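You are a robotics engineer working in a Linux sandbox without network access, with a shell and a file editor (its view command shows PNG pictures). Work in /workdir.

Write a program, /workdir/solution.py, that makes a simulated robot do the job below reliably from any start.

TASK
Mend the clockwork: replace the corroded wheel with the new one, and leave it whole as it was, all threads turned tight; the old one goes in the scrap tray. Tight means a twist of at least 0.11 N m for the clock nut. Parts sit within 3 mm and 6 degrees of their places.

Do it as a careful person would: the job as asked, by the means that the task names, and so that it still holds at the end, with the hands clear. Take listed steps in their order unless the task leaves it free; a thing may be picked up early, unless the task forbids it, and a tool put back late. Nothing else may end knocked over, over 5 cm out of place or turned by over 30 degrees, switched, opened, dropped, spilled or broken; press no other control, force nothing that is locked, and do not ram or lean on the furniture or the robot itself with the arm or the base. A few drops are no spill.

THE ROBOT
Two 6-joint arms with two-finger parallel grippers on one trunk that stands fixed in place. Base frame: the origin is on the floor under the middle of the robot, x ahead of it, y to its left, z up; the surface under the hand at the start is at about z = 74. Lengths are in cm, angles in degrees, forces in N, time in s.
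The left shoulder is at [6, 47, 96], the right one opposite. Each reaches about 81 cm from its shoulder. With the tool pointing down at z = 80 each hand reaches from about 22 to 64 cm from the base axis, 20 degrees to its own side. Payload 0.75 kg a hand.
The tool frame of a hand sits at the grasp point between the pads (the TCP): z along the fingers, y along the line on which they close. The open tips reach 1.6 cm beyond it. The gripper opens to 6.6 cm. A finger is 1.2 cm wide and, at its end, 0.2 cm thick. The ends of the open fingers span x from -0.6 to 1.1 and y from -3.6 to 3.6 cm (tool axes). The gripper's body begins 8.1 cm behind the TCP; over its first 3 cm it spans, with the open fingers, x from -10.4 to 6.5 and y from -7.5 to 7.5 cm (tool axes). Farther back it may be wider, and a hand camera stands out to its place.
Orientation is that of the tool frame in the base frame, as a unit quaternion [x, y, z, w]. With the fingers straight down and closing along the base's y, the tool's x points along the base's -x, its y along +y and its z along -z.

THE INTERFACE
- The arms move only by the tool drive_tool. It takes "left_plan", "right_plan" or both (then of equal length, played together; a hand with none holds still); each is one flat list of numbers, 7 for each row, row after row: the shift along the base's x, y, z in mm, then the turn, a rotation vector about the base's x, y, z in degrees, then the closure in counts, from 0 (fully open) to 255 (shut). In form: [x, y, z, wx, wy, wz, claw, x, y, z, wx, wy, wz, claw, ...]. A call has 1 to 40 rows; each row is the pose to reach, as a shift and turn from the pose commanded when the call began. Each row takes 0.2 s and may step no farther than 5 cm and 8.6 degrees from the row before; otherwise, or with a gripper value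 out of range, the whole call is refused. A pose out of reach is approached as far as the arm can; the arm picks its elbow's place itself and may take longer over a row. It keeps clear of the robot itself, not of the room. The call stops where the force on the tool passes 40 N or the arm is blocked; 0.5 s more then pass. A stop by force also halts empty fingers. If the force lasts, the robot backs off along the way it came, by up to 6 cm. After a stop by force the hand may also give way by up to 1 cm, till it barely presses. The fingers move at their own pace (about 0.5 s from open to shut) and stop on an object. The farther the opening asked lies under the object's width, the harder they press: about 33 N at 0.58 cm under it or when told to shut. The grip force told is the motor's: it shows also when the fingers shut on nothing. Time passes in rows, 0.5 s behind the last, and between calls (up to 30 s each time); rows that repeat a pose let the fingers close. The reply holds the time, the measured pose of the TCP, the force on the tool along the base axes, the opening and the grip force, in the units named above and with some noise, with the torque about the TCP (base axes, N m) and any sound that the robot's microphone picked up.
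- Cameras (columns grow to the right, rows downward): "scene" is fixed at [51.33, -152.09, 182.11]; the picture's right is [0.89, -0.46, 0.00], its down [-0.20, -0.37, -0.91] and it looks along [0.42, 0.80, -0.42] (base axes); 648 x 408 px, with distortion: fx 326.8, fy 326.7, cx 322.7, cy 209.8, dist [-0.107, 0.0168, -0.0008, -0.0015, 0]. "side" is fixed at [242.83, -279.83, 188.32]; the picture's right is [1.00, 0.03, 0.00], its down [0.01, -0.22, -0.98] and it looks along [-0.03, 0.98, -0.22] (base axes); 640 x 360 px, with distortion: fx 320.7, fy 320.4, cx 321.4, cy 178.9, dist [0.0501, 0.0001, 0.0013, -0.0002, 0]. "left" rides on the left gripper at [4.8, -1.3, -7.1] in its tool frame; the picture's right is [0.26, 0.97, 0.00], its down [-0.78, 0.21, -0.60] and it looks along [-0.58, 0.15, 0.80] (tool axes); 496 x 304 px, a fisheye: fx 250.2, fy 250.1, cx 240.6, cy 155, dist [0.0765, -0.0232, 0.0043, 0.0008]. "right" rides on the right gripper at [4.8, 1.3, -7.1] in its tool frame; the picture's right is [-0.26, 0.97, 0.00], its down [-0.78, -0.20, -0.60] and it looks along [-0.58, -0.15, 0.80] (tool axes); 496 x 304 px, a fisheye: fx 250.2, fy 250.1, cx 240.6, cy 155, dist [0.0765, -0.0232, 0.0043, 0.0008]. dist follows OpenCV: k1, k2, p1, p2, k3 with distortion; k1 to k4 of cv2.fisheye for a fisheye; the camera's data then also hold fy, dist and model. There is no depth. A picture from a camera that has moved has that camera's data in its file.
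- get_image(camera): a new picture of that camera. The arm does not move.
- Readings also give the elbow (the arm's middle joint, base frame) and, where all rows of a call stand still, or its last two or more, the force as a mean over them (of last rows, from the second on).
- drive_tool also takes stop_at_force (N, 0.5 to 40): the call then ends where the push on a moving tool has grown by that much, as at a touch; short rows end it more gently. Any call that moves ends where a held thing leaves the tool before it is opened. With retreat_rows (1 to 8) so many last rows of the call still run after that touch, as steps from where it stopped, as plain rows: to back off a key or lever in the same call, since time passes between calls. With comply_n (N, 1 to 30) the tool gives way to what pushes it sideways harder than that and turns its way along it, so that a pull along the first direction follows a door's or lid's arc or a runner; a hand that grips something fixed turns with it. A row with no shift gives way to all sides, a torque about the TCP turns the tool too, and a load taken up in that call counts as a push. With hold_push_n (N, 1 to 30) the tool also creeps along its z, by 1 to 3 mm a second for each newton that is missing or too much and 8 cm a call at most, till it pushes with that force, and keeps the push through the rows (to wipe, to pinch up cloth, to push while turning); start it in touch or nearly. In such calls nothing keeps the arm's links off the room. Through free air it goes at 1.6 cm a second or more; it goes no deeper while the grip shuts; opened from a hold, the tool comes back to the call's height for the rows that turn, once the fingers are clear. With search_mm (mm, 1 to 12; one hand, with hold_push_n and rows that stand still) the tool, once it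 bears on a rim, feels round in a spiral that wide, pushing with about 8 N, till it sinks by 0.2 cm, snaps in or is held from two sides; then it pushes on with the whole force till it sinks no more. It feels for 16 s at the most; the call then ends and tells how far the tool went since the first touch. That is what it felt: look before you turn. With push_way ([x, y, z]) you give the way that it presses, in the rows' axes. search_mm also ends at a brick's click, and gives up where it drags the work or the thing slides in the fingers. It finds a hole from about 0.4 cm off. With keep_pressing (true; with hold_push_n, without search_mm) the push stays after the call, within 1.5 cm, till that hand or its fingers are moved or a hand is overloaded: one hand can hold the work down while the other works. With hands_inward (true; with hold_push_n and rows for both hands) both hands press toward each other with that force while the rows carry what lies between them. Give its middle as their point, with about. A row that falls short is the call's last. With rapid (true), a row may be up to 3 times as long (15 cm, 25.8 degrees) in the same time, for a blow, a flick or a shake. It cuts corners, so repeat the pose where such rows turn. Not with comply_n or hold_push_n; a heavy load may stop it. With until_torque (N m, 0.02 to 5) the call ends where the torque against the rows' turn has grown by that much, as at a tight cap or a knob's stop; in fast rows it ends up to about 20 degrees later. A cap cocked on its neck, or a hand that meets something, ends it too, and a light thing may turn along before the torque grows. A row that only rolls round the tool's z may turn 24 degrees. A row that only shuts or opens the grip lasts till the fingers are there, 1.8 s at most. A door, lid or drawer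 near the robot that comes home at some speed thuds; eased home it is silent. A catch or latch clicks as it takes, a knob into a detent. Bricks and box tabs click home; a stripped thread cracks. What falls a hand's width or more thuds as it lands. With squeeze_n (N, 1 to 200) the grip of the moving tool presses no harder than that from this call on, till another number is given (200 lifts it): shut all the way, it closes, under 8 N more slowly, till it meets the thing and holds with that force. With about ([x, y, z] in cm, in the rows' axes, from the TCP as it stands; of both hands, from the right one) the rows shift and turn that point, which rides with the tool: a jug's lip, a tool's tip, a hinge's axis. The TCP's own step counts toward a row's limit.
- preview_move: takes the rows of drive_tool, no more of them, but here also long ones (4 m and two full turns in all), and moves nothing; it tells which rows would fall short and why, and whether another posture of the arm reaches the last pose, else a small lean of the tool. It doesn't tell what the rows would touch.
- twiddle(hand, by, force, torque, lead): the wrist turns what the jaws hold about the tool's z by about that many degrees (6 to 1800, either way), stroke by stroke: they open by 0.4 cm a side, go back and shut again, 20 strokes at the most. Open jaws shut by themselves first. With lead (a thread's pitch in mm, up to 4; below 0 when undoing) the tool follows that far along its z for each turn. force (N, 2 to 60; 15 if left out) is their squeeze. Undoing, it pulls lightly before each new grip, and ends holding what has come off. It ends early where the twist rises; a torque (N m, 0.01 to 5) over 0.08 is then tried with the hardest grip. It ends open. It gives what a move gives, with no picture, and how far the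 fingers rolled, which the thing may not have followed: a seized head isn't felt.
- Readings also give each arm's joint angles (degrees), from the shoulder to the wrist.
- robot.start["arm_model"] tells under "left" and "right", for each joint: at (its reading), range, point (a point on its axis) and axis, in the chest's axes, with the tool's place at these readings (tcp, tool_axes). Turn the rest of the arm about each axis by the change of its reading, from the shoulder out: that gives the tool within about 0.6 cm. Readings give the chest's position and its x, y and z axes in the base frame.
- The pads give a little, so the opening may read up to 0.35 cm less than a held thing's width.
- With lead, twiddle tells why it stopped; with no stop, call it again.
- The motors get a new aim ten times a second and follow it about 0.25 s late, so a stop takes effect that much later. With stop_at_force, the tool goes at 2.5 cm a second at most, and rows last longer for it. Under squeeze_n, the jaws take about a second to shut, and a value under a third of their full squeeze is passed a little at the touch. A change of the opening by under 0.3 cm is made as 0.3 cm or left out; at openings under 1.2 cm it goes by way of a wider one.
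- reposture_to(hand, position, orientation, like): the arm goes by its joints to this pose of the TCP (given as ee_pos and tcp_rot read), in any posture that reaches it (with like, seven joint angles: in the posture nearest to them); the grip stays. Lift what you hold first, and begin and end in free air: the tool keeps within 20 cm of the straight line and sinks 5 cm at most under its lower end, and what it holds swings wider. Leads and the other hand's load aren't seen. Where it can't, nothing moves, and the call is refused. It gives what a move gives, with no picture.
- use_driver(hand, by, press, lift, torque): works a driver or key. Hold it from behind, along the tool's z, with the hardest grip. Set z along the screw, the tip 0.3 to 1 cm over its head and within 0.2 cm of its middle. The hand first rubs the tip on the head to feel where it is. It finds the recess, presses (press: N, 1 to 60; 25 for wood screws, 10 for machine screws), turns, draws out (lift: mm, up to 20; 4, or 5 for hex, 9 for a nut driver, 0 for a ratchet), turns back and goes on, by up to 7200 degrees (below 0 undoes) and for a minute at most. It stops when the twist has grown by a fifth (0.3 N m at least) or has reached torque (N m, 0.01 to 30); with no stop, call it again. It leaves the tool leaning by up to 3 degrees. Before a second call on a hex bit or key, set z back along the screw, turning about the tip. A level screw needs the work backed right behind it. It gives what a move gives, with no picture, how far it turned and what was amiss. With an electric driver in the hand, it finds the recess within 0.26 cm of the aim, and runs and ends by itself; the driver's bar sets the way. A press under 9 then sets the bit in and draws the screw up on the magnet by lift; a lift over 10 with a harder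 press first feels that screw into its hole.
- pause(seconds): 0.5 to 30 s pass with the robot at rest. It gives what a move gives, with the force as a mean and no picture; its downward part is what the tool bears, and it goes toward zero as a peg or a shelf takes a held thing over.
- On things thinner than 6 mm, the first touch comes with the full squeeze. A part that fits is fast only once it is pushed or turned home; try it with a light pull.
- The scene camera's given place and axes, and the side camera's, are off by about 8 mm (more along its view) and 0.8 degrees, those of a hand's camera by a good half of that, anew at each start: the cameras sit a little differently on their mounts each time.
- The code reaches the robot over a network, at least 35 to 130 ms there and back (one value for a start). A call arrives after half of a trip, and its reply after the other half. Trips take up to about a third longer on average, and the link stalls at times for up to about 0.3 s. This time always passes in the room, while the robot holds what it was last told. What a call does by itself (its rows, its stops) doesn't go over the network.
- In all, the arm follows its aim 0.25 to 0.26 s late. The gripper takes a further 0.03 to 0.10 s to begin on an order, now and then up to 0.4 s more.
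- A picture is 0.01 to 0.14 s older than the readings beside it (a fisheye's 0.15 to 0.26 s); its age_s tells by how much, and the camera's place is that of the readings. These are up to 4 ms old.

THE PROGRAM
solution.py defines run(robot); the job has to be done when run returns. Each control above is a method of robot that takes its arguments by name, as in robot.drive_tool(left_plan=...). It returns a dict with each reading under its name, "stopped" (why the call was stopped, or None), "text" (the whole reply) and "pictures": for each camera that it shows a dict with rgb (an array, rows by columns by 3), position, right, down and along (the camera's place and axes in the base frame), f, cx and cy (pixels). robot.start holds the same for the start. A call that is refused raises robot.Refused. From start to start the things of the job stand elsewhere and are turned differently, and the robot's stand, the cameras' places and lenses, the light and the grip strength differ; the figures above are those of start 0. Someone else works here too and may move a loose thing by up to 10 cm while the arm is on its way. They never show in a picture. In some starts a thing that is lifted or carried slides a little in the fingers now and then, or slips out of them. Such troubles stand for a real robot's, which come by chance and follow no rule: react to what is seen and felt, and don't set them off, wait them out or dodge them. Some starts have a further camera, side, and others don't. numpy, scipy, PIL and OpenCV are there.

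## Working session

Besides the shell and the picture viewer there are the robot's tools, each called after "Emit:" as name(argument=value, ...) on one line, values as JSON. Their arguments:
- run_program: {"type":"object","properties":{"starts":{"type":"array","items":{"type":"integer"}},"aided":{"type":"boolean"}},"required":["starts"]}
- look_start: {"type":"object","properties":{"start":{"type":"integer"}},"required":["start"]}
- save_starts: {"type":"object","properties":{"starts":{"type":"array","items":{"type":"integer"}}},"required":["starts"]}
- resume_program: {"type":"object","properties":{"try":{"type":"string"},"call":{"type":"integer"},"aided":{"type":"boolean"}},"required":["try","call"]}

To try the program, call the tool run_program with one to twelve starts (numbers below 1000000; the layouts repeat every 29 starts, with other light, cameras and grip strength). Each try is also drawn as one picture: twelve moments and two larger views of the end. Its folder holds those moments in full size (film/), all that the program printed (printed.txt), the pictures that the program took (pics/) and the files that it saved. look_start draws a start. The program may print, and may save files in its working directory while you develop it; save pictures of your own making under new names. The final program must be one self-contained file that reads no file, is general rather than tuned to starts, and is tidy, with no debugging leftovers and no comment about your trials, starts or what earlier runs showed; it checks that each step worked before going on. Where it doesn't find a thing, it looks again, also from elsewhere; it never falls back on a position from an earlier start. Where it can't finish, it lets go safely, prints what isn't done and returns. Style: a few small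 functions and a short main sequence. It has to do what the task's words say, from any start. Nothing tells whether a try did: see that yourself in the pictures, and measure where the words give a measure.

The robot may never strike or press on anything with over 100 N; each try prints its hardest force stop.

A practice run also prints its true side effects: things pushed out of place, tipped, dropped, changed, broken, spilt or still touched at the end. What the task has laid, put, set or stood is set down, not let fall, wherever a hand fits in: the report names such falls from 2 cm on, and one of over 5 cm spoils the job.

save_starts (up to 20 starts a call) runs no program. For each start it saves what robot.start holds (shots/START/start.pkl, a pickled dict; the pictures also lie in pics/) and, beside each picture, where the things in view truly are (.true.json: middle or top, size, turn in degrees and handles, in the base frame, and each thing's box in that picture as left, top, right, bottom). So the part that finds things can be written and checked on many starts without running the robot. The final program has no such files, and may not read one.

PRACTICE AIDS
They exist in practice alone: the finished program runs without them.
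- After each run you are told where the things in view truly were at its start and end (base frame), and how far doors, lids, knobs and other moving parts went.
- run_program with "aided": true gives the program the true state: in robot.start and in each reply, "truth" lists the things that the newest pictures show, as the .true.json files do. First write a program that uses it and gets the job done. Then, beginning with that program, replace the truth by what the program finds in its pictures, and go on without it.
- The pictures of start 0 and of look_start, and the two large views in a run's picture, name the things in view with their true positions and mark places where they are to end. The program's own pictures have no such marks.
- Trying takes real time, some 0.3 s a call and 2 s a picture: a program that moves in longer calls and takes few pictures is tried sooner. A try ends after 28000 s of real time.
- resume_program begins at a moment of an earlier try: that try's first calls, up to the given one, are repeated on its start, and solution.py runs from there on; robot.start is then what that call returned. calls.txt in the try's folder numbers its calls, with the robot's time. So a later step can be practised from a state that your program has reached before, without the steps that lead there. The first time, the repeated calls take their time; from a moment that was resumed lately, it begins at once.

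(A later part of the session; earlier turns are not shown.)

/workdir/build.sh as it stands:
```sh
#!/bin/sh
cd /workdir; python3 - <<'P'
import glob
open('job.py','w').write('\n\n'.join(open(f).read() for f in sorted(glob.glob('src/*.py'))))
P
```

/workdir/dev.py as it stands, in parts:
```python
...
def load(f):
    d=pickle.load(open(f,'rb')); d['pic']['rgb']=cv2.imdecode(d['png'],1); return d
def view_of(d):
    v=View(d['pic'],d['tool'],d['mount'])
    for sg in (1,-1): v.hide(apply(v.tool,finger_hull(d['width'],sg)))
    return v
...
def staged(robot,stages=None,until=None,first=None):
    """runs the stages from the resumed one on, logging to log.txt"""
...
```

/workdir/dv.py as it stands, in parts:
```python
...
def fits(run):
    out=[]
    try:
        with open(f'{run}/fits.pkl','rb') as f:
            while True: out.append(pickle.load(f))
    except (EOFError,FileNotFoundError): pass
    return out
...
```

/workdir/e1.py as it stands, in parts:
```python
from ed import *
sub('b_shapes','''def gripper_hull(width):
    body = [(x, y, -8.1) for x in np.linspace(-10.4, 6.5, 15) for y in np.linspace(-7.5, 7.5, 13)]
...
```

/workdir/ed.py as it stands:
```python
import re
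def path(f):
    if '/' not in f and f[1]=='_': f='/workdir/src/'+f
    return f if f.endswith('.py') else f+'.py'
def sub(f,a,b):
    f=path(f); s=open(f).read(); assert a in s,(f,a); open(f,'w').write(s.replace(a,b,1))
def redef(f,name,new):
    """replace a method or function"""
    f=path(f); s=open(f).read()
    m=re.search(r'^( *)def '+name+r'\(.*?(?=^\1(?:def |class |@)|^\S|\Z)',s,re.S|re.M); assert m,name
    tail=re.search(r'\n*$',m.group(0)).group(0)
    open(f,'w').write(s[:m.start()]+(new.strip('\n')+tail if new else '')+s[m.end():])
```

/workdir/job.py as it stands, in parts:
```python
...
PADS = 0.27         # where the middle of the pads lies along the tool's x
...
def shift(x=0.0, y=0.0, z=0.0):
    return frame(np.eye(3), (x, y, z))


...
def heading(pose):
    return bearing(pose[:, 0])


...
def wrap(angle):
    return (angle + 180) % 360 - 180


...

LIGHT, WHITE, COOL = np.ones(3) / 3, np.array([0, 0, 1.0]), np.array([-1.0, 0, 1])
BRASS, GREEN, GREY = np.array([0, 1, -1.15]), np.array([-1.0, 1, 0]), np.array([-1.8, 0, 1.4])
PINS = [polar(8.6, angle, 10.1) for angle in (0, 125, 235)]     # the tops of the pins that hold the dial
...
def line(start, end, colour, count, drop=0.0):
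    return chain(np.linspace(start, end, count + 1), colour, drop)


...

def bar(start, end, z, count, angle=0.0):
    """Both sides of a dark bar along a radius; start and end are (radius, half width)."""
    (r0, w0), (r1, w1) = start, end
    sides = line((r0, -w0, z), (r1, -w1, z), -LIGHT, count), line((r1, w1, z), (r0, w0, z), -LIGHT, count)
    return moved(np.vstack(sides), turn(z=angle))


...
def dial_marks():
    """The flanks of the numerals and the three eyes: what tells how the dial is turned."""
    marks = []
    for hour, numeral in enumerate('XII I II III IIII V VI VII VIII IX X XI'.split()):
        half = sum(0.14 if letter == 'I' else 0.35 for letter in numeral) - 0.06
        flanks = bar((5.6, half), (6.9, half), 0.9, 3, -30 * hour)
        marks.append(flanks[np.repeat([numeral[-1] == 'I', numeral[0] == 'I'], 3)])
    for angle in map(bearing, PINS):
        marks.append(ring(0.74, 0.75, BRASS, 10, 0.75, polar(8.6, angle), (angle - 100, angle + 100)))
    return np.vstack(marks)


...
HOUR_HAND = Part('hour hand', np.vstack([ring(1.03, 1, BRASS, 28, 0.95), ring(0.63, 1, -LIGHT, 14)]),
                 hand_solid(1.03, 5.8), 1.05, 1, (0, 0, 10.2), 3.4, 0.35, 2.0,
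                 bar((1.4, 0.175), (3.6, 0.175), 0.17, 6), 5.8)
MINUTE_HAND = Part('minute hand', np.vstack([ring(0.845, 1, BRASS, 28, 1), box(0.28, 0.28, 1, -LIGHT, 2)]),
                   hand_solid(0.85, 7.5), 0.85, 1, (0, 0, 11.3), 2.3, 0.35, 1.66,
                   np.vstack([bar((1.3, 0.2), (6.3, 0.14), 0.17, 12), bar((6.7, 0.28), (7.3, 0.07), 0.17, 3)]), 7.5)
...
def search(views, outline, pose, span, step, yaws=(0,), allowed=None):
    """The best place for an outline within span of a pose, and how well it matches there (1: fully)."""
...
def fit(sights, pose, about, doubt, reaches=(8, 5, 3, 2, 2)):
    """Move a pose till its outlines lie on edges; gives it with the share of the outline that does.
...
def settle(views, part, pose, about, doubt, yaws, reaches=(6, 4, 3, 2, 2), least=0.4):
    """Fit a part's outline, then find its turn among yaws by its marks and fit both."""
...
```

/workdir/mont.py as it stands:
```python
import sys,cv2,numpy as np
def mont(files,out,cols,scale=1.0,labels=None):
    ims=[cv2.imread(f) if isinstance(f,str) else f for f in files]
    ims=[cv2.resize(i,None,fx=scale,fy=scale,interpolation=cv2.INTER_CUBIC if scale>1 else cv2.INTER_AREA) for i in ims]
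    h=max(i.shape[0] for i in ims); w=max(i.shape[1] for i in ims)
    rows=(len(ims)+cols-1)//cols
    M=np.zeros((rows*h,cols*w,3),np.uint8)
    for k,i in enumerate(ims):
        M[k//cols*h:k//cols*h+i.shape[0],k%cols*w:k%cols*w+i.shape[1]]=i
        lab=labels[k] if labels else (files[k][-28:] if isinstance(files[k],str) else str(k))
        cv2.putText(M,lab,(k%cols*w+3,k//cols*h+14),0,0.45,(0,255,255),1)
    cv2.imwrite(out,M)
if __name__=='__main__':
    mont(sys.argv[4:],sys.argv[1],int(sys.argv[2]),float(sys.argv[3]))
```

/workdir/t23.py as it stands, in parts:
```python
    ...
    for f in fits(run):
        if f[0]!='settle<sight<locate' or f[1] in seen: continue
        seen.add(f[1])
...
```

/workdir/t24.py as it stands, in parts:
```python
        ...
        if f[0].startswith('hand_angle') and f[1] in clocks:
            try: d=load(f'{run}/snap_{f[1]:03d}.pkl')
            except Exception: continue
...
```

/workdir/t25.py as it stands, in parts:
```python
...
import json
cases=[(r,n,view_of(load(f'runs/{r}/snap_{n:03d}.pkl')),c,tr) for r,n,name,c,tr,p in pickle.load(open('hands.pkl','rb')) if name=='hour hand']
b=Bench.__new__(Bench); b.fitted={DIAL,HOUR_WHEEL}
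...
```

```bash
cd /workdir; cat > t26.py <<'E'
from dv import *
import collections
def col(m,c): m=m.copy(); m[:,6:9]=c; return m
BL=(-0.9,-0.3,0.5); tip=bar((4.25,0.51),(5.1,0.17),0.17,4)
NEW={HOUR_HAND:replace(HOUR_HAND,marks=col(np.vstack([HOUR_HAND.marks,tip]),BL)),MINUTE_HAND:replace(MINUTE_HAND,marks=col(MINUTE_HAND.marks,BL))}
res=collections.defaultdict(list)
for run in sorted(glob.glob('/workdir/runs/0[5-7]*')):
    seen=set()
    for f in fits(run):
        if not f[0].startswith(('settle<sight<locate','settle<see_load')) or f[1] in seen: continue
        seen.add(f[1])
        part=next((p for p in NEW if p.outline.shape==f[2].shape and np.allclose(p.outline,f[2],atol=0.03)),None)
        if part is None: continue
        try: d=load(f'{run}/snap_{f[1]:03d}.pkl')
        except Exception: continue
        t=d['truth'].get(part.name)
        if not t or t['tilt']>20: continue
        v=view_of(d); row=[]; held='load' in f[0]
        for P_ in part,NEW[part]:
            if held: p,s=settle([v],P_,f[3],v.tool@shift(x=PADS,z=1),(0.4,0.06,0.2,1,3,3),np.arange(-30,30,0.5))
            else: p,s=settle([v],P_,f[3],f[3],(1,1,0.1,0.2,0.2,10),np.arange(0,360,0.75))
            row+=[s,wrap(heading(p)-t['yaw']-90)]
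        res[part.name,held].append(row)
for k,r in res.items():
    a=np.array(r); print(k,len(r))
    for i in 0,2: ok=a[:,i]>0.5; print('   ok',ok.sum(),'share p2/10/50',np.percentile(a[:,i],[2,10,50]),'err',a[ok,i+1].mean().round(2),a[ok,i+1].std().round(2),abs(a[ok,i+1]).max().round(1))
cases=[(view_of(load(f'runs/{r}/snap_{n:03d}.pkl')),c,tr) for r,n,name,c,tr,p in pickle.load(open('hands.pkl','rb')) if name=='minute hand']
for P_ in MINUTE_HAND,NEW[MINUTE_HAND]:
    marks=P_.marks[P_.marks[:,0]>4.6]; R=[]
    for v,c,tr in cases:
        pose,score=search([v],marks,c@shift(*P_.seat),0,0.13,np.arange(-30,30,0.5))
        pose,share=fit([(v,marks)],pose,pose,(0.01,0.02,0.02,0.1,0.5,5),(3,2,2))
        R.append((score,share,wrap(heading(pose)-heading(c)-tr)))
    R=np.array(R); ok=R[:,:2].min(1)>0.5; print(ok.sum(),len(R),np.percentile(R[:,:2],5,axis=0),R[ok,2].mean(),R[ok,2].std(),abs(R[ok,2]).max())
E
python3 t26.py; cat t21.py; (python3 t21.py hand > h0.txt; tail -3 h0.txt)
```

```text
('minute hand', False) 91
   ok 91 share p2/10/50 [0.85 0.89 0.95] err 0.21 1.52 12.4
   ok 91 share p2/10/50 [0.85 0.88 0.95] err 0.21 1.52 12.4
('hour hand', False) 86
   ok 86 share p2/10/50 [0.78 0.84 0.94] err 0.11 0.83 4.0
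   ok 86 share p2/10/50 [0.81 0.86 0.97] err 0.1 0.8 3.9
('hour hand', True) 170
   ok 140 share p2/10/50 [0.27 0.45 0.64] err -0.25 2.17 20.8
   ok 159 share p2/10/50 [0.32 0.53 0.68] err 0.04 1.28 11.8
('minute hand', True) 155
   ok 149 share p2/10/50 [0.44 0.63 0.82] err 0.09 0.7 1.9
   ok 152 share p2/10/50 [0.52 0.63 0.82] err 0.09 0.7 1.9
95 97 [1.   0.63] -0.012492465748573822 0.4978746799671707 1.256290050069424
97 97 [1.   0.71] -0.010805469576897727 0.49648704567889923 1.2685182246611646
from dev import *
from multiprocessing import Pool
C=pickle.load(open('cases.pkl','rb'))
def one(k):
    name,b,vs,part,args,truth=C[k]; t=time.time(); cv2.setNumThreads(1)
    sc,sh,p=b.hunt(vs,part,*args)
    mid=apply(p,(0.43*sh.blade+0.66*(part is DIAL),0,sh.height/2))
    return f"{name:18s} {'far ' if args[1]>5 else 'near'} {label(sh):15s} {sc:.2f} {p[:3,3]} tilt {tilt(p):.0f} off {norm(mid-truth) if truth is not None else -1:.1f} {time.time()-t:.0f}s"
if __name__=='__main__':
    ks=[k for k,c in enumerate(C) if all(a in c[0]+c[3].name for a in sys.argv[1:])]
    with Pool(2) as pool: print('\n'.join(pool.map(one,ks,1)))
065_start137:34    far  minute hand#0   0.14 [ 54.06 -11.02  85.55] tilt 8 off -1.0 28s
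065_start137:37    far  minute hand     0.21 [19.68  1.87 77.96] tilt 1 off -1.0 30s
065_start137:40    far  minute hand     0.16 [35.39 11.43 85.51] tilt 6 off -1.0 33s
```

```bash
cd /workdir; python3 - <<'E'
from ed import *
sub('b_shapes',"""LIGHT, WHITE, COOL = np.ones(3) / 3, np.array([0, 0, 1.0]), np.array([-1.0, 0, 1])
""","""LIGHT, WHITE, COOL, BLUED = np.ones(3) / 3, np.array([0, 0, 1.0]), np.array([-1.0, 0, 1]), np.array([-0.9, -0.3, 0.5])
""")
sub('b_shapes',"def bar(start, end, z, count, angle=0.0):","def bar(start, end, z, count, angle=0.0, colour=BLUED):")
sub('b_shapes',"line((r0, -w0, z), (r1, -w1, z), -LIGHT, count), line((r1, w1, z), (r0, w0, z), -LIGHT, count)","line((r0, -w0, z), (r1, -w1, z), colour, count), line((r1, w1, z), (r0, w0, z), colour, count)")
sub('b_shapes',"0.9, 3, -30 * hour)","0.9, 3, -30 * hour, -LIGHT)")
sub('b_shapes',"bar((1.4, 0.175), (3.6, 0.175), 0.17, 6), 5.8)","np.vstack([bar((1.4, 0.175), (3.6, 0.175), 0.17, 6), bar((4.25, 0.51), (5.1, 0.17), 0.17, 4)]), 5.8)")
E
./build.sh; awk 'length>120' job.py | wc -l; timeout 570 python3 t21.py hand > h1.txt; paste -d'\n' h0.txt h1.txt | cut -c1-100 | awk 'NR%2==1{a=$0;next}{print substr(a,1,92) " | " substr($0,25,70)}' | sed 's/  */ /g; s/start//; s/minute hand/M/g; s/hour hand/H/g; s/ [0-9]*s |/ |/; s/ [0-9]*s$//' | sed -E 's/\[[^]]*\]//g'
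```

```text
0
059_78:1 far M 0.74  tilt 2 off 0.6 | M 0.74  tilt 2 off 0.6
059_78:4 near M 0.83  tilt 1 off 0.7 | M 0.85  tilt 1 off 0.7
059_78:9 far M#1 0.40  tilt 12 off 1.4 | M#1 0.43  tilt 11 off 1.3
059_78:12 near M#1 0.60  tilt 4 off 0.9 | M#1 0.66  tilt 4 off 0.9
059_78:17 far M 0.64  tilt 7 off 0.7 | M 0.64  tilt 6 off 0.7
059_78:20 near M#0 0.82  tilt 8 off 0.7 | M#0 0.85  tilt 8 off 0.7
059_78:27 far M#2 0.21  tilt 7 off 3.0 | M#2 0.21  tilt 2 off 3.3
059_78:30 near M#2 0.22  tilt 5 off 3.9 | M#2 0.18  tilt 5 off 3.9
059_78:33 far M#2 0.25  tilt 4 off 26.9 | M#2 0.24  tilt 4 off 26.9
059_78:36 near M 0.09  tilt 15 off 28.7 | M 0.09  tilt 16 off 28.9
059_78:39 far M#2 0.19  tilt 6 off 8.8 | M#2 0.19  tilt 10 off 26.7
059_78:42 near M#2 0.07  tilt 2 off 8.6 | M#2 0.07  tilt 5 off 8.6
059_78:45 far M#2 0.12  tilt 10 off 31.9 | M#2 0.14  tilt 9 off 31.8
060_89:58 far H 0.77  tilt 5 off 0.2 | H 0.78  tilt 3 off 0.3
060_89:61 near H 0.80  tilt 0 off 0.3 | H 0.83  tilt 0 off 0.3
060_95:65 far H 0.94  tilt 3 off 0.7 | H 0.93  tilt 3 off 0.7
060_95:68 near H 0.93  tilt 2 off 0.6 | H 0.94  tilt 1 off 0.7
065_111:75 far M 0.15  tilt 2 off -1.0 | M#2 0.04  tilt 9 off -1.0
065_111:78 far M#0 0.33  tilt 13 off -1.0 | M#0 0.33  tilt 13 off -1.0
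065_111:84 far M#0 0.19  tilt 0 off -1.0 | M#0 0.18  tilt 2 off -1.0
065_111:87 far M 0.11  tilt 9 off -1.0 | M 0.11  tilt 8 off -1.0
065_111:90 far M#1 0.20  tilt 8 off -1.0 | M#1 0.13  tilt 6 off -1.0
065_111:93 far M#2 0.43  tilt 1 off -1.0 | M#2 0.43  tilt 1 off -1.0
065_137:31 far M#1 0.19  tilt 8 off -1.0 | M#1 0.17  tilt 7 off -1.0
065_137:34 far M#0 0.14  tilt 8 off -1.0 | M#0 0.10  tilt 6 off -1.0
065_137:37 far M 0.21  tilt 1 off -1.0 | M 0.18  tilt 1 off -1.0
065_137:40 far M 0.16  tilt 6 off -1.0 | M 0.15  tilt 5 off -1.0
```

```bash
cd /workdir; cat > ends.py <<'E'
"""ends.py RUN : last picture of each try, and the searches for lost parts (long think after a picture)"""
import sys,glob,cv2
from mont import mont
ims=[];labs=[]
for d in sorted(glob.glob(f'runs/{int(sys.argv[1]):03d}_*')):
    c=[l.split() for l in open(d+'/calls.txt')]; k=-1; out=[]; idx=[i for i,x in enumerate(c) if x[3]=='get_image']
    for k,i in enumerate(idx[:-1]):
        if k>24 and i-idx[k-1]<=6 and idx[k-1]-idx[k-2]<=6 and 5<float(c[i][1])-float(c[idx[k-1]][1])<9 and 5<float(c[idx[k-1]][1])-float(c[idx[k-2]][1])<9 and abs(float(c[i][1])-2*float(c[idx[k-1]][1])+float(c[idx[k-2]][1]))<0.7: out.append(k+3)
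    print(d,len(idx),'pictures; three-view searches end at',out)
    fs=sorted(glob.glob(d+'/pics/*.png'),key=lambda f:int(f.split('/')[-1].split('_')[0]))
    ims.append(cv2.imread(fs[-1])[:210,70:400]); labs.append(d[-3:])
mont(ims,'v/m1.png',4,1,labs)
E
python3 ends.py 72; cp job.py solution.py; cp job.py old/solution_073.py; rm -rf old/src_073; cp -r src old/src_073
```

```text
runs/072_start129 78 pictures; three-view searches end at []
runs/072_start130 80 pictures; three-view searches end at []
runs/072_start132 82 pictures; three-view searches end at []
runs/072_start133 94 pictures; three-view searches end at []
runs/072_start134 82 pictures; three-view searches end at [39, 42, 43]
runs/072_start136 83 pictures; three-view searches end at []
runs/072_start138 85 pictures; three-view searches end at [41, 42]
runs/072_start140 77 pictures; three-view searches end at []
runs/072_start141 82 pictures; three-view searches end at [40]
runs/072_start142 77 pictures; three-view searches end at [38, 62, 65]
runs/072_start143 78 pictures; three-view searches end at [38]
runs/072_start144 86 pictures; three-view searches end at [53, 56]
```

View /workdir/v/m1.png

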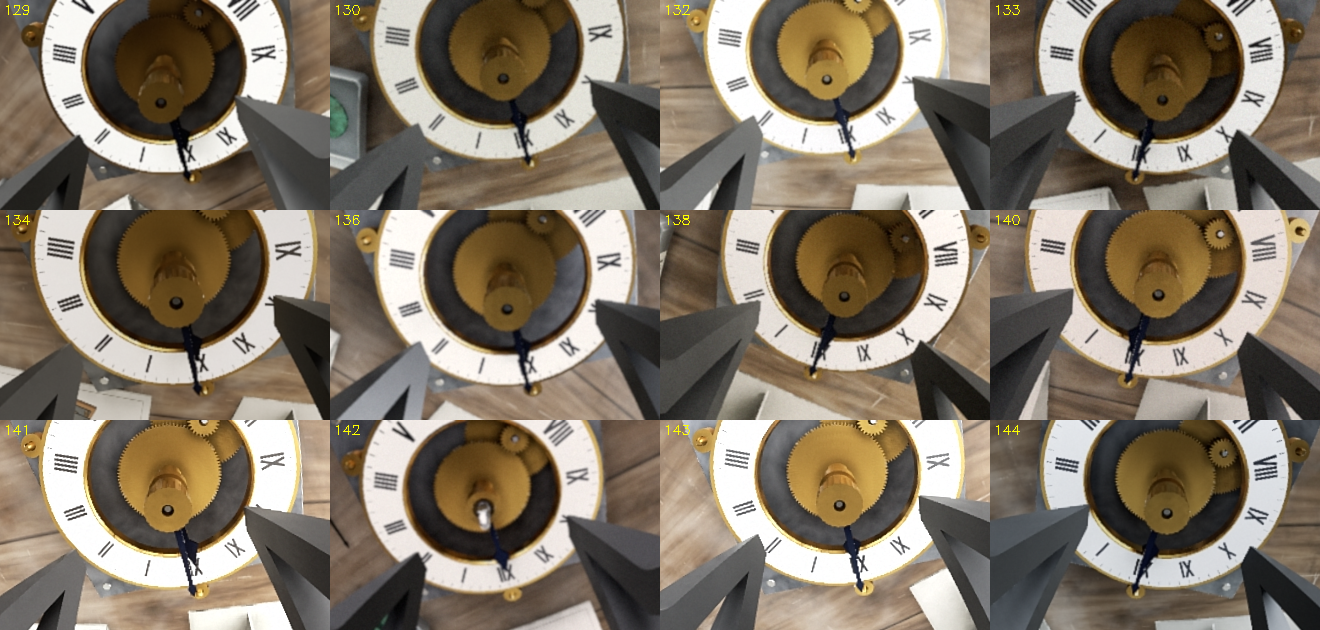

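Emit:
run_program(starts=[145,146,147,148,149,150,151,152,153,154,155,156])

```text
start 145: the program ran to its end; ended at 607 s after 580 calls; force stops 0; side effects: none; picture: runs/073_start145/film.png
truly, at the start (base frame, cm): clock movement middle [46.3, -5.0, 80.8], turned -74.0 degrees; hour wheel middle [46.3, -5.0, 83.3], turned -74.0 degrees; new wheel middle [53.9, 20.1, 74.9], turned 165.0 degrees; dial ring middle [47.0, -4.8, 83.2], turned -74.0 degrees; minute hand middle [49.5, -4.0, 85.8], turned -74.0 degrees; hour hand middle [48.5, -4.3, 84.7], turned -74.0 degrees; clock nut middle [46.3, -5.0, 87.1], turned -74.0 degrees; corroded wheel middle [42.6, -2.9, 81.7], turned -74.0 degrees; scrap tray top [52.0, -36.0, 74.4], turned -90.0 degrees; scrap tray middle [52.0, -36.0, 75.2], turned -90.0 degrees
truly, at the end (base frame, cm): clock movement middle [46.3, -5.0, 80.8], turned -74.0 degrees; hour wheel middle [46.2, -5.0, 83.3], turned -73.0 degrees; new wheel middle [53.9, 20.1, 74.9], turned 165.0 degrees; dial ring middle [46.9, -4.8, 83.2], turned -74.0 degrees; minute hand middle [51.5, -22.3, 74.5], turned -73.0 degrees; hour hand middle [30.5, -18.3, 74.5], turned -43.0 degrees; clock nut middle [43.4, -24.2, 74.7], turned -75.0 degrees; corroded wheel middle [42.6, -3.0, 81.7], turned -74.0 degrees; scrap tray top [52.0, -36.0, 74.4], turned -90.0 degrees; scrap tray middle [52.0, -36.0, 75.2], turned -90.0 degrees
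Stopped: the dial ring does not come off. Not done: take off the nut, the hands, the dial and the hour wheel; put the corroded wheel in the tray; fit the new wheel; put the front back and tighten the nut; set the minute hand to twelve.

start 146: the program ran to its end; ended at 1052 s after 853 calls; force stops 0; side effects: none; picture: runs/073_start146/film.png
truly, at the start (base frame, cm): clock movement middle [41.0, -3.7, 80.8], turned -95.0 degrees; hour wheel middle [41.0, -3.7, 83.3], turned -95.0 degrees; new wheel middle [52.5, 14.0, 74.9], turned 88.0 degrees; dial ring middle [41.7, -3.8, 83.2], turned -95.0 degrees; minute hand middle [44.3, -4.0, 85.8], turned -95.0 degrees; hour hand middle [43.4, -3.9, 84.7], turned -95.0 degrees; clock nut middle [41.0, -3.7, 87.1], turned -95.0 degrees; corroded wheel middle [38.4, -0.5, 81.7], turned -95.0 degrees; scrap tray top [47.0, -41.0, 74.4], turned -90.0 degrees; scrap tray middle [47.0, -41.0, 75.2], turned -90.0 degrees; leaflet middle [65.9, -39.9, 87.3], turned -92.0 degrees
truly, at the end (base frame, cm): clock movement middle [41.0, -3.7, 80.8], turned -95.0 degrees; hour wheel middle [41.1, -3.7, 83.3], turned -102.0 degrees; new wheel middle [38.4, -0.5, 81.7], turned -157.0 degrees; dial ring middle [41.7, -3.8, 83.2], turned -95.0 degrees; minute hand middle [44.3, -4.0, 85.8], turned -96.0 degrees; hour hand middle [43.4, -3.9, 84.7], turned -95.0 degrees; clock nut middle [41.0, -3.7, 87.1], turned -76.0 degrees; corroded wheel middle [47.0, -41.2, 75.3], turned -135.0 degrees; scrap tray top [47.0, -41.0, 74.4], turned -90.0 degrees; scrap tray middle [47.0, -41.0, 75.2], turned -90.0 degrees; leaflet middle [65.9, -39.9, 87.3], turned -92.0 degrees
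The clock is mended.

start 147: the program ran to its end; ended at 1211 s after 1024 calls; force stops 0; side effects: none; picture: runs/073_start147/film.png
truly, at the start (base frame, cm): clock movement middle [45.8, 8.0, 80.8], turned -143.0 degrees; hour wheel middle [45.8, 8.0, 83.3], turned -143.0 degrees; new wheel middle [55.8, 36.3, 74.9], turned -13.0 degrees; dial ring middle [46.2, 7.4, 83.2], turned -143.0 degrees; minute hand middle [47.8, 5.3, 85.8], turned -143.0 degrees; hour hand middle [47.2, 6.1, 84.7], turned -143.0 degrees; clock nut middle [45.8, 8.0, 87.1], turned -143.0 degrees; corroded wheel middle [46.4, 12.1, 81.7], turned -143.0 degrees; scrap tray top [52.0, -36.0, 74.4], turned -90.0 degrees
truly, at the end (base frame, cm): clock movement middle [45.8, 8.0, 80.8], turned -143.0 degrees; hour wheel middle [45.8, 7.9, 83.3], turned -138.0 degrees; new wheel middle [46.4, 12.1, 81.7], turned -21.0 degrees; dial ring middle [46.2, 7.4, 83.2], turned -143.0 degrees; minute hand middle [47.8, 5.3, 85.8], turned -144.0 degrees; hour hand middle [47.2, 6.1, 84.7], turned -143.0 degrees; clock nut middle [45.8, 8.0, 87.1], turned -22.0 degrees; corroded wheel middle [52.5, -36.7, 75.3], turned -150.0 degrees; scrap tray top [52.0, -36.0, 74.4], turned -90.0 degrees; scrap tray middle [52.0, -36.0, 75.2], turned -90.0 degrees
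The clock is mended.

start 148: the program ran to its end; ended at 1276 s after 1088 calls; force stops 0; side effects: none; picture: runs/073_start148/film.png
truly, at the start (base frame, cm): clock movement middle [43.0, -9.1, 80.8], turned -108.0 degrees; hour wheel middle [43.0, -9.1, 83.3], turned -108.0 degrees; new wheel middle [37.1, 14.3, 74.9], turned -37.0 degrees; dial ring middle [43.6, -9.3, 83.2], turned -108.0 degrees; minute hand middle [46.1, -10.1, 85.8], turned -108.0 degrees; hour hand middle [45.2, -9.8, 84.7], turned -108.0 degrees; clock nut middle [43.0, -9.1, 87.1], turned -108.0 degrees; corroded wheel middle [41.1, -5.4, 81.7], turned -108.0 degrees; scrap tray top [52.0, -36.0, 74.4], turned -90.0 degrees; scrap tray middle [52.0, -36.0, 75.2], turned -90.0 degrees; leaflet middle [71.3, -25.0, 87.3], turned -92.0 degrees
truly, at the end (base frame, cm): clock movement middle [43.0, -9.1, 80.8], turned -108.0 degrees; hour wheel middle [43.0, -9.1, 83.3], turned -115.0 degrees; new wheel middle [41.1, -5.4, 81.7], turned 1.0 degrees; dial ring middle [43.6, -9.3, 83.2], turned -108.0 degrees; minute hand middle [46.1, -10.2, 85.8], turned -109.0 degrees; hour hand middle [45.2, -9.8, 84.7], turned -106.0 degrees; clock nut middle [43.0, -9.1, 87.1], turned 170.0 degrees; corroded wheel middle [52.0, -36.0, 75.3], turned -136.0 degrees; scrap tray top [52.0, -36.0, 74.4], turned -90.0 degrees; scrap tray middle [52.0, -36.0, 75.2], turned -90.0 degrees
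The clock is mended.

start 149: the program ran to its end; ended at 1096 s after 934 calls; force stops 0; side effects: none; picture: runs/073_start149/film.png
truly, at the start (base frame, cm): clock movement middle [44.1, 7.9, 80.8], turned -95.0 degrees; hour wheel middle [44.1, 7.9, 83.3], turned -95.0 degrees; new wheel middle [50.2, -10.3, 74.9], turned 84.0 degrees; dial ring middle [44.8, 7.9, 83.2], turned -95.0 degrees; minute hand middle [47.4, 7.6, 85.8], turned -95.0 degrees; hour hand middle [46.5, 7.7, 84.7], turned -95.0 degrees; clock nut middle [44.1, 7.9, 87.1], turned -95.0 degrees; corroded wheel middle [41.4, 11.1, 81.7], turned -95.0 degrees; scrap tray top [57.0, -41.0, 74.4], turned -90.0 degrees
truly, at the end (base frame, cm): clock movement middle [44.1, 7.9, 80.8], turned -95.0 degrees; hour wheel middle [44.2, 7.9, 83.3], turned -99.0 degrees; new wheel middle [41.5, 11.1, 81.7], turned 108.0 degrees; dial ring middle [44.9, 7.8, 83.2], turned -95.0 degrees; minute hand middle [47.4, 7.6, 85.8], turned -95.0 degrees; hour hand middle [46.5, 7.7, 84.7], turned -95.0 degrees; clock nut middle [44.1, 7.9, 87.1], turned -91.0 degrees; corroded wheel middle [57.2, -41.2, 75.3], turned -148.0 degrees; scrap tray top [57.0, -41.0, 74.4], turned -90.0 degrees; scrap tray middle [57.0, -41.0, 75.2], turned -90.0 degrees
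The clock is mended.

start 150: the program ran to its end; ended at 1089 s after 899 calls; force stops 0; side effects: none; picture: runs/073_start150/film.png
truly, at the start (base frame, cm): clock movement middle [45.3, 9.9, 80.8], turned -44.0 degrees; hour wheel middle [45.3, 9.9, 83.3], turned -44.0 degrees; new wheel middle [46.8, 34.1, 74.9], turned -75.0 degrees; dial ring middle [45.8, 10.3, 83.2], turned -44.0 degrees; minute hand middle [47.6, 12.2, 85.8], turned -44.0 degrees; hour hand middle [46.9, 11.5, 84.7], turned -44.0 degrees; clock nut middle [45.3, 9.9, 87.1], turned -44.0 degrees; corroded wheel middle [41.1, 9.8, 81.7], turned -44.0 degrees; scrap tray top [52.0, -36.0, 74.4], turned -90.0 degrees; scrap tray middle [52.0, -36.0, 75.2], turned -90.0 degrees
truly, at the end (base frame, cm): clock movement middle [45.3, 9.9, 80.8], turned -44.0 degrees; hour wheel middle [45.3, 9.8, 83.3], turned -44.0 degrees; new wheel middle [41.1, 9.8, 81.7], turned -60.0 degrees; dial ring middle [45.8, 10.3, 83.2], turned -45.0 degrees; minute hand middle [47.6, 12.2, 85.8], turned -44.0 degrees; hour hand middle [47.0, 11.5, 84.7], turned -46.0 degrees; clock nut middle [45.3, 9.9, 87.1], turned -8.0 degrees; corroded wheel middle [52.3, -36.1, 75.3], turned 150.0 degrees; scrap tray top [52.0, -36.0, 74.4], turned -90.0 degrees; scrap tray middle [52.0, -36.0, 75.2], turned -90.0 degrees
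The clock is mended.

start 151: the program ran to its end; ended at 1063 s after 846 calls; force stops 0; side effects: none; picture: runs/073_start151/film.png
truly, at the start (base frame, cm): clock movement middle [42.8, -8.0, 80.8], turned -109.0 degrees; hour wheel middle [42.8, -8.0, 83.3], turned -109.0 degrees; new wheel middle [37.0, 13.7, 74.9], turned 179.0 degrees; dial ring middle [43.5, -8.2, 83.2], turned -109.0 degrees; minute hand middle [46.0, -9.0, 85.8], turned -109.0 degrees; hour hand middle [45.0, -8.7, 84.7], turned -109.0 degrees; clock nut middle [42.8, -8.0, 87.1], turned -109.0 degrees; corroded wheel middle [41.0, -4.2, 81.7], turned -109.0 degrees; scrap tray top [47.0, -36.0, 74.4], turned -90.0 degrees; scrap tray middle [47.0, -36.0, 75.2], turned -90.0 degrees; leaflet middle [69.9, -35.6, 87.3], turned -91.0 degrees
truly, at the end (base frame, cm): clock movement middle [42.8, -8.0, 80.8], turned -109.0 degrees; hour wheel middle [42.9, -8.0, 83.3], turned -116.0 degrees; new wheel middle [41.0, -4.1, 81.7], turned 160.0 degrees; dial ring middle [43.5, -8.2, 83.2], turned -109.0 degrees; minute hand middle [45.9, -9.1, 85.8], turned -110.0 degrees; hour hand middle [45.1, -8.6, 84.7], turned -107.0 degrees; clock nut middle [42.8, -8.0, 87.1], turned -116.0 degrees; corroded wheel middle [47.0, -36.0, 75.3], turned 150.0 degrees; scrap tray top [47.0, -36.0, 74.4], turned -90.0 degrees; scrap tray middle [47.0, -36.0, 75.2], turned -90.0 degrees
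truly, parts that move: wool winder cone turns from 0 (shut) to 360 (open) degrees: 0 at the start, 0 to 0 on the way, 0 at the end
The clock is mended.

start 152: the program ran to its end; ended at 1174 s after 988 calls; force stops 0; side effects: none; picture: runs/073_start152/film.png
truly, at the start (base frame, cm): clock movement middle [46.9, 8.3, 80.8], turned -56.0 degrees; hour wheel middle [46.9, 8.3, 83.3], turned -56.0 degrees; new wheel middle [42.0, 32.9, 74.9], turned -167.0 degrees; dial ring middle [47.4, 8.7, 83.2], turned -56.0 degrees; minute hand middle [49.6, 10.1, 85.8], turned -56.0 degrees; hour hand middle [48.8, 9.6, 84.7], turned -56.0 degrees; clock nut middle [46.9, 8.3, 87.1], turned -56.0 degrees; corroded wheel middle [42.7, 9.1, 81.7], turned -56.0 degrees; scrap tray top [52.0, -36.0, 74.4], turned -90.0 degrees; scrap tray middle [52.0, -36.0, 75.2], turned -90.0 degrees
truly, at the end (base frame, cm): clock movement middle [46.9, 8.3, 80.8], turned -56.0 degrees; hour wheel middle [46.9, 8.3, 83.3], turned -60.0 degrees; new wheel middle [42.8, 9.1, 81.7], turned -162.0 degrees; dial ring middle [47.5, 8.7, 83.2], turned -56.0 degrees; minute hand middle [49.6, 10.1, 85.8], turned -56.0 degrees; hour hand middle [48.8, 9.6, 84.7], turned -56.0 degrees; clock nut middle [46.9, 8.3, 87.1], turned -52.0 degrees; corroded wheel middle [52.0, -36.2, 75.3], turned -73.0 degrees; scrap tray top [52.0, -36.0, 74.4], turned -90.0 degrees; scrap tray middle [52.0, -36.0, 75.2], turned -90.0 degrees
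The clock is mended.

start 153: the program ran to its end; ended at 1298 s after 1041 calls; force stops 0; side effects: none; picture: runs/073_start153/film.png
truly, at the start (base frame, cm): clock movement middle [44.3, -8.8, 80.8], turned -47.0 degrees; hour wheel middle [44.3, -8.8, 83.3], turned -47.0 degrees; new wheel middle [52.7, 19.6, 74.9], turned 127.0 degrees; dial ring middle [44.8, -8.3, 83.2], turned -47.0 degrees; minute hand middle [46.7, -6.5, 85.8], turned -47.0 degrees; hour hand middle [46.0, -7.2, 84.7], turned -47.0 degrees; clock nut middle [44.3, -8.8, 87.1], turned -47.0 degrees; corroded wheel middle [40.1, -8.6, 81.7], turned -47.0 degrees; scrap tray top [52.0, -46.0, 74.4], turned -90.0 degrees; scrap tray middle [52.0, -46.0, 75.2], turned -90.0 degrees
truly, at the end (base frame, cm): clock movement middle [44.3, -8.8, 80.8], turned -47.0 degrees; hour wheel middle [44.3, -8.8, 83.3], turned -46.0 degrees; new wheel middle [40.1, -8.6, 81.7], turned 91.0 degrees; dial ring middle [44.8, -8.3, 83.2], turned -47.0 degrees; minute hand middle [46.8, -6.6, 85.8], turned -49.0 degrees; hour hand middle [46.0, -7.1, 84.8], turned -45.0 degrees; clock nut middle [44.3, -8.8, 87.1], turned -42.0 degrees; corroded wheel middle [52.1, -46.6, 75.3], turned 49.0 degrees; scrap tray top [52.0, -46.0, 74.4], turned -90.0 degrees; scrap tray middle [52.0, -46.0, 75.2], turned -90.0 degrees
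The clock is mended.

start 154: the program ran to its end; ended at 1146 s after 973 calls; force stops 0; side effects: none; picture: runs/073_start154/film.png
truly, at the start (base frame, cm): clock movement middle [46.7, -8.8, 80.8], turned -146.0 degrees; hour wheel middle [46.7, -8.8, 83.3], turned -146.0 degrees; new wheel middle [42.6, 15.5, 74.9], turned -60.0 degrees; dial ring middle [47.0, -9.4, 83.2], turned -146.0 degrees; minute hand middle [48.5, -11.5, 85.8], turned -146.0 degrees; hour hand middle [48.0, -10.7, 84.7], turned -146.0 degrees; clock nut middle [46.7, -8.8, 87.1], turned -146.0 degrees; corroded wheel middle [47.5, -4.7, 81.7], turned -146.0 degrees; scrap tray top [52.0, -36.0, 74.4], turned -90.0 degrees
truly, at the end (base frame, cm): clock movement middle [46.7, -8.8, 80.8], turned -146.0 degrees; hour wheel middle [46.7, -8.8, 83.3], turned -152.0 degrees; new wheel middle [47.5, -4.6, 81.7], turned -56.0 degrees; dial ring middle [47.1, -9.3, 83.2], turned -146.0 degrees; minute hand middle [48.5, -11.6, 85.8], turned -147.0 degrees; hour hand middle [48.0, -10.7, 84.7], turned -144.0 degrees; clock nut middle [46.7, -8.8, 87.1], turned -156.0 degrees; corroded wheel middle [52.1, -36.0, 75.3], turned 150.0 degrees; scrap tray top [52.0, -36.0, 74.4], turned -90.0 degrees; scrap tray middle [52.0, -36.0, 75.2], turned -90.0 degrees
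The clock is mended.

start 155: the program ran to its end; ended at 1141 s after 909 calls; force stops 0; side effects: none; picture: runs/073_start155/film.png
truly, at the start (base frame, cm): clock movement middle [41.8, -4.5, 80.8], turned -121.0 degrees; hour wheel middle [41.8, -4.5, 83.3], turned -121.0 degrees; new wheel middle [42.1, 30.4, 74.9], turned 42.0 degrees; dial ring middle [42.4, -4.8, 83.2], turned -121.0 degrees; minute hand middle [44.6, -6.2, 85.8], turned -121.0 degrees; hour hand middle [43.8, -5.7, 84.7], turned -121.0 degrees; clock nut middle [41.8, -4.5, 87.1], turned -121.0 degrees; corroded wheel middle [40.8, -0.4, 81.7], turned -121.0 degrees; scrap tray top [47.0, -46.0, 74.4], turned -90.0 degrees; leaflet middle [69.0, -32.3, 87.3], turned -87.0 degrees; scrap tray middle [47.0, -46.0, 75.2], turned -90.0 degrees
truly, at the end (base frame, cm): clock movement middle [41.8, -4.5, 80.8], turned -121.0 degrees; hour wheel middle [41.8, -4.5, 83.3], turned -114.0 degrees; new wheel middle [40.7, -0.4, 81.7], turned -9.0 degrees; dial ring middle [42.4, -4.8, 83.2], turned -121.0 degrees; minute hand middle [44.6, -6.2, 85.8], turned -122.0 degrees; hour hand middle [43.8, -5.7, 84.7], turned -120.0 degrees; corroded wheel middle [47.1, -46.1, 75.3], turned 135.0 degrees; scrap tray top [47.0, -46.0, 74.4], turned -90.0 degrees; scrap tray middle [47.0, -46.0, 75.2], turned -90.0 degrees
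The clock is mended.

start 156: the program ran to its end; ended at 1197 s after 990 calls; force stops 0; side effects: none; picture: runs/073_start156/film.png
truly, at the start (base frame, cm): clock movement middle [41.2, -10.9, 80.8], turned -55.0 degrees; hour wheel middle [41.2, -10.9, 83.3], turned -55.0 degrees; new wheel middle [43.0, 11.4, 74.9], turned -27.0 degrees; dial ring middle [41.7, -10.6, 83.2], turned -55.0 degrees; minute hand middle [43.9, -9.0, 85.8], turned -55.0 degrees; hour hand middle [43.1, -9.6, 84.7], turned -55.0 degrees; clock nut middle [41.2, -10.9, 87.1], turned -55.0 degrees; corroded wheel middle [37.1, -10.2, 81.7], turned -55.0 degrees; scrap tray top [47.0, -51.0, 74.4], turned -90.0 degrees; leaflet middle [69.1, 9.5, 87.3], turned 90.0 degrees; scrap tray middle [47.0, -51.0, 75.2], turned -90.0 degrees
truly, at the end (base frame, cm): clock movement middle [41.2, -10.9, 80.8], turned -55.0 degrees; hour wheel middle [41.2, -10.9, 83.3], turned -46.0 degrees; new wheel middle [37.1, -10.2, 81.7], turned -112.0 degrees; dial ring middle [41.8, -10.5, 83.2], turned -55.0 degrees; minute hand middle [44.0, -9.1, 85.8], turned -57.0 degrees; hour hand middle [43.1, -9.6, 84.7], turned -55.0 degrees; clock nut middle [41.2, -10.9, 87.1], turned -141.0 degrees; corroded wheel middle [46.7, -50.8, 75.3], turned -134.0 degrees; scrap tray top [47.0, -51.0, 74.4], turned -90.0 degrees; scrap tray middle [47.0, -51.0, 75.2], turned -90.0 degrees
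The clock is mended.
```

```bash
cd /workdir; python3 ends.py 73
```

```text
runs/073_start145 38 pictures; three-view searches end at []
runs/073_start146 74 pictures; three-view searches end at []
runs/073_start147 89 pictures; three-view searches end at [80, 83]
runs/073_start148 92 pictures; three-view searches end at [40, 49, 52]
runs/073_start149 78 pictures; three-view searches end at []
runs/073_start150 78 pictures; three-view searches end at []
runs/073_start151 72 pictures; three-view searches end at []
runs/073_start152 84 pictures; three-view searches end at [44, 47, 48]
runs/073_start153 85 pictures; three-view searches end at [46, 49]
runs/073_start154 79 pictures; three-view searches end at []
runs/073_start155 72 pictures; three-view searches end at [62]
runs/073_start156 93 pictures; three-view searches end at []
```

```bash
cd /workdir; for f in runs/0[56]*/log.txt; do awk -v f=$f '/STATE rebuild_hour_hand/{on=1} /STATE rebuild_minute_hand/{if(on)print f, s; on=0; s=""} on&&/truth hour hand/&&/8[45]\.[0-9]\] yaw/{s=s" ["$6" t"$10" "$12$13} on&&/heard: snap/{s=s" SNAP"} on&&/slide press_home/{s=s" press("$6")"}' $f; done | sed 's/runs.//; s/.log.txt//' | cut -c1-200 | tail -32
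cat > x8.py <<'E'
import sys; sys.path.insert(0,'/workdir')
from dev import *
def run(robot): staged(robot,until='strip' if abs(robot.start['left_ee_pos'][0]-X)<0.01 else None)
E
sed -i "s/until='strip' if.*None)/until=None)/" x8.py; cat x8.py; cp x8.py solution.py
```

```text
054_start75  SNAP [84.7] t1 [84.2,85.3] [84.7] t0 [84.2,85.2]
054_start77  [85.0] t5 [84.2,85.8] [84.8] t0 [84.3,85.3] [84.8] t0 [84.3,85.3] press(0.96) SNAP press(0.85) [84.7] t0 [84.2,85.2]
054_start78  [84.9] t2 [84.3,85.5] [84.8] t0 [84.3,85.3] [84.8] t0 [84.3,85.3] press(0.94) SNAP press(0.86) [84.7] t0 [84.2,85.2]
054_start80  [85.0] t6 [84.2,85.9] [84.8] t0 [84.3,85.3] [84.8] t0 [84.3,85.3] press(0.89) SNAP press(0.79) [84.7] t0 [84.2,85.2]
060_start85  [84.7] t3 [84.0,85.4] [84.8] t0 [84.3,85.3] [84.8] t0 [84.3,85.3] SNAP press(0.84) [84.7] t0 [84.2,85.2]
060_start86  [84.7] t4 [84.0,85.4] [84.8] t0 [84.3,85.3] [84.8] t0 [84.3,85.3] [84.8] t0 [84.3,85.3] SNAP press(0.86) [84.7] t0 [84.2,85.2]
060_start87  [85.1] t6 [84.2,85.9] [84.8] t0 [84.3,85.3] press(0.94) SNAP press(0.87) [84.7] t0 [84.2,85.2]
060_start88  [84.9] t2 [84.2,85.5] [84.8] t0 [84.3,85.3] SNAP press(1.04) [84.7] t0 [84.2,85.2]
060_start89  [85.0] t4 [84.2,85.7] [84.8] t0 [84.3,85.3] press(0.97) SNAP press(0.88) [84.7] t0 [84.2,85.2]
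060_start90  [84.9] t2 [84.3,85.5] [84.8] t0 [84.3,85.3] press(0.95) SNAP press(0.89) [84.7] t0 [84.2,85.2]
060_start91  [84.9] t2 [84.3,85.5] [84.8] t0 [84.3,85.3] SNAP press(0.87) [84.7] t0 [84.2,85.2]
060_start92  [84.8] t2 [84.3,85.4] SNAP [84.7] t0 [84.2,85.2]
060_start93  [84.8] t1 [84.3,85.4] [84.8] t0 [84.3,85.3] press(1.08) press(1.06) SNAP press(0.91) [84.7] t0 [84.2,85.2]
060_start94  [84.9] t2 [84.2,85.5] [84.8] t0 [84.3,85.3] SNAP press(0.85) [84.7] t0 [84.2,85.2]
060_start95  SNAP [84.7] t0 [84.2,85.2]
060_start96  [85.0] t5 [84.2,85.8] [84.8] t0 [84.3,85.3] press(0.97) SNAP press(0.90) [84.7] t0 [84.2,85.2]
067_start105  [84.9] t1 [84.3,85.5] [84.8] t0 [84.3,85.3] press(0.95) SNAP press(0.91) [84.7] t0 [84.2,85.2]
067_start110  [84.9] t2 [84.2,85.5] SNAP [84.7] t0 [84.2,85.2]
067_start120  SNAP [84.8] t2 [84.2,85.4] [84.7] t0 [84.2,85.2]
import sys; sys.path.insert(0,'/workdir')
from dev import *
def run(robot): staged(robot,until=None)
```

Emit:
run_program(starts=[145,153], aided=true)

```text
start 145: the program ran to its end; ended at 618 s after 602 calls; force stops 0; side effects: none; picture: runs/074_start145/film.png
truly, at the start (base frame, cm): clock movement middle [46.3, -5.0, 80.8], turned -74.0 degrees; hour wheel middle [46.3, -5.0, 83.3], turned -74.0 degrees; new wheel middle [53.9, 20.1, 74.9], turned 165.0 degrees; dial ring middle [47.0, -4.8, 83.2], turned -74.0 degrees; minute hand middle [49.5, -4.0, 85.8], turned -74.0 degrees; hour hand middle [48.5, -4.3, 84.7], turned -74.0 degrees; clock nut middle [46.3, -5.0, 87.1], turned -74.0 degrees; corroded wheel middle [42.6, -2.9, 81.7], turned -74.0 degrees; scrap tray top [52.0, -36.0, 74.4], turned -90.0 degrees; scrap tray middle [52.0, -36.0, 75.2], turned -90.0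 degrees
truly, at the end (base frame, cm): clock movement middle [46.3, -5.0, 80.8], turned -74.0 degrees; hour wheel middle [46.3, -5.0, 83.3], turned -74.0 degrees; new wheel middle [53.9, 20.1, 74.9], turned 165.0 degrees; dial ring middle [47.0, -4.8, 83.2], turned -74.0 degrees; minute hand middle [51.7, -22.4, 74.5], turned -76.0 degrees; hour hand middle [31.6, 9.0, 74.5], turned -31.0 degrees; clock nut middle [30.3, -19.4, 74.7], turned -9.0 degrees; corroded wheel middle [42.6, -2.9, 81.7], turned -74.0 degrees; scrap tray top [52.0, -36.0, 74.4], turned -90.0 degrees; scrap tray middle [52.0, -36.0, 75.2], turned -90.0 degrees; leaflet middle [72.0, -32.8, 87.3], turned -91.0 degrees
done make_room Trouble('the dial ring does not come off') lost [] calls 602 pics 40 real 808

start 153: the program ran to its end; ended at 1199 s after 963 calls; force stops 0; side effects: none; picture: runs/074_start153/film.png
truly, at the start (base frame, cm): clock movement middle [44.3, -8.8, 80.8], turned -47.0 degrees; hour wheel middle [44.3, -8.8, 83.3], turned -47.0 degrees; new wheel middle [52.7, 19.6, 74.9], turned 127.0 degrees; dial ring middle [44.8, -8.3, 83.2], turned -47.0 degrees; minute hand middle [46.7, -6.5, 85.8], turned -47.0 degrees; hour hand middle [46.0, -7.2, 84.7], turned -47.0 degrees; clock nut middle [44.3, -8.8, 87.1], turned -47.0 degrees; corroded wheel middle [40.1, -8.6, 81.7], turned -47.0 degrees; scrap tray top [52.0, -46.0, 74.4], turned -90.0 degrees; scrap tray middle [52.0, -46.0, 75.2], turned -90.0 degrees
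truly, at the end (base frame, cm): clock movement middle [44.3, -8.8, 80.8], turned -47.0 degrees; hour wheel middle [44.3, -8.8, 83.3], turned -46.0 degrees; new wheel middle [40.1, -8.6, 81.7], turned 94.0 degrees; dial ring middle [44.8, -8.3, 83.2], turned -47.0 degrees; minute hand middle [46.8, -6.6, 85.8], turned -49.0 degrees; hour hand middle [46.0, -7.1, 84.7], turned -46.0 degrees; clock nut middle [44.3, -8.8, 87.1], turned -48.0 degrees; corroded wheel middle [52.2, -46.2, 75.3], turned 47.0 degrees; scrap tray top [52.0, -46.0, 74.4], turned -90.0 degrees; scrap tray middle [52.0, -46.0, 75.2], turned -90.0 degrees
done withdraw  lost [] calls 963 pics 76 real 1395
```

```bash
cd /workdir; cp old/solution_073.py solution.py; awk '/STATE strip_dial_ring/{on=1} /STATE strip_hour_wheel/{on=0} on' runs/074_start145/log.txt | cut -c1-300 | head -24
```

```text
=== STATE strip_dial_ring t=364.3 calls 294
  [30] fit see_clock<hover<take_hold share 0.97 at [47.01 -4.58 73.98] yaw 16.8 tilt 0.1 moved [-0.13  0.03 -0.02 -0.01 -0.11  0.1 ]
    servo take_hold<lift_off<<genexpr> 2 calls ok None err [ 0.07  0.01 -0.07  0.17 -0.13  1.16]
    slide reach<take_hold<lift_off 5 calls left -0.02 err [-0.1   0.03  0.02  0.38 -0.11 -0.05] z/F 0.00/1 -0.28/0 -0.46/1 -0.48/1 -0.79/-1
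    servo reach<take_hold<lift_off 0 calls ok None err [-0.1   0.03  0.02  0.38 -0.11 -0.05]
    grip grab<take_hold<lift_off 2.96 26.2 N at [40.61 -5.39 83.87] F [-1.2, 0.1, 3.0]
    slide draw_up<lift_off<<genexpr> 9 calls left 2.90 err [ 0.09 -0.02  2.9   0.51 -0.24  0.27] z/F 0.00/-4 0.00/-5 0.11/-8 0.29/-7 0.43/-6 0.58/-8 0.73/-8 0.79/-11 0.87/-12
    slide draw_up<lift_off<<genexpr> 16 calls left 0.08 err [ 0.    0.01 -0.08 -0.9   1.09 -0.28] z/F 0.00/-8 -0.01/-7 -0.03/-5 -0.04/-4 -0.13/-2 -0.20/-1 -0.29/-2 -0.39/-1 -0.45/1 -0.54/-0 -0.74/1 -0.79/2 -0.81/2 -0.81/2 -0.82/4 -0.82/5
  [31] fit see_clock<hover<take_hold share 0.95 at [46.96 -4.56 74.01] yaw 16.9 tilt 0.0 moved [-0.03  0.02  0.01 -0.   -0.01  0.05]
    servo take_hold<lift_off<<genexpr> 2 calls ok None err [-0.05  0.    0.03  0.49 -0.64  0.11]
    slide reach<take_hold<lift_off 4 calls left -0.03 err [ 0.11  0.02  0.03  0.56 -0.72  0.03] z/F 0.00/1 -0.28/-0 -0.53/0 -0.81/-0
    servo reach<take_hold<lift_off 0 calls ok None err [ 0.11  0.02  0.03  0.56 -0.72  0.03]
    grip grab<take_hold<lift_off 2.96 26.3 N at [40.55 -5.39 83.94] F [-2.4, -3.3, 0.3]
    slide draw_up<lift_off<<genexpr> 8 calls left 2.85 err [ 0.1  -0.01  2.85  0.19 -0.12  0.07] z/F 0.00/-4 0.00/-6 0.18/-6 0.46/-8 0.58/-7 0.76/-8 0.80/-10 0.92/-12
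    slide draw_up<lift_off<<genexpr> 14 calls left 0.11 err [ 0.02  0.02 -0.11 -0.6   0.56  0.1 ] z/F 0.00/-8 -0.02/-3 -0.11/-3 -0.20/-2 -0.28/-0 -0.28/-2 -0.34/0 -0.55/-0 -0.66/2 -0.77/3 -0.84/2 -0.84/4 -0.84/6 -0.84/8
  [32] fit see_clock<hover<take_hold share 0.95 at [46.94 -4.53 74.  ] yaw 16.9 tilt 0.0 moved [-0.02  0.03  0.   -0.02  0.    0.05]
    servo take_hold<lift_off<<genexpr> 2 calls ok None err [-0.04 -0.02 -0.03  0.15 -0.51 -0.75]
    slide reach<take_hold<lift_off 4 calls left -0.17 err [-0.03  0.06  0.17 -0.21 -0.01  0.01] z/F 0.00/1 -0.28/0 -0.74/1 -1.14/1
    servo reach<take_hold<lift_off 0 calls ok None err [-0.03  0.06  0.17 -0.21 -0.01  0.01]
    grip grab<take_hold<lift_off 2.97 26.0 N at [40.6  -5.49 83.65] F [1.1, 2.3, 5.2]
    slide draw_up<lift_off<<genexpr> 8 calls left 2.84 err [ 0.14  0.03  2.84  0.16 -0.12  0.4 ] z/F 0.00/-6 0.09/-7 0.29/-6 0.43/-7 0.56/-9 0.77/-9 0.88/-9 0.92/-14
    slide draw_up<lift_off<<genexpr> 16 calls left 0.12 err [ 0.01  0.01 -0.12 -1.18  1.12  0.12] z/F 0.00/-8 -0.01/-6 -0.02/-5 -0.04/-3 -0.13/-1 -0.22/-1 -0.26/-1 -0.39/-1 -0.51/-0 -0.56/1 -0.61/0 -0.71/1 -0.83/2 -0.83/4 -0.83/6 -0.83/8
  [33] fit see_clock<hover<take_hold share 0.95 at [46.98 -4.57 74.01] yaw 16.9 tilt 0.0 moved [ 0.03 -0.03  0.01 -0.03 -0.04 -0.03]
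    servo take_hold<lift_off<<genexpr> 2 calls ok None err [-0.07  0.08  0.03  0.18 -0.3  -0.24]
```

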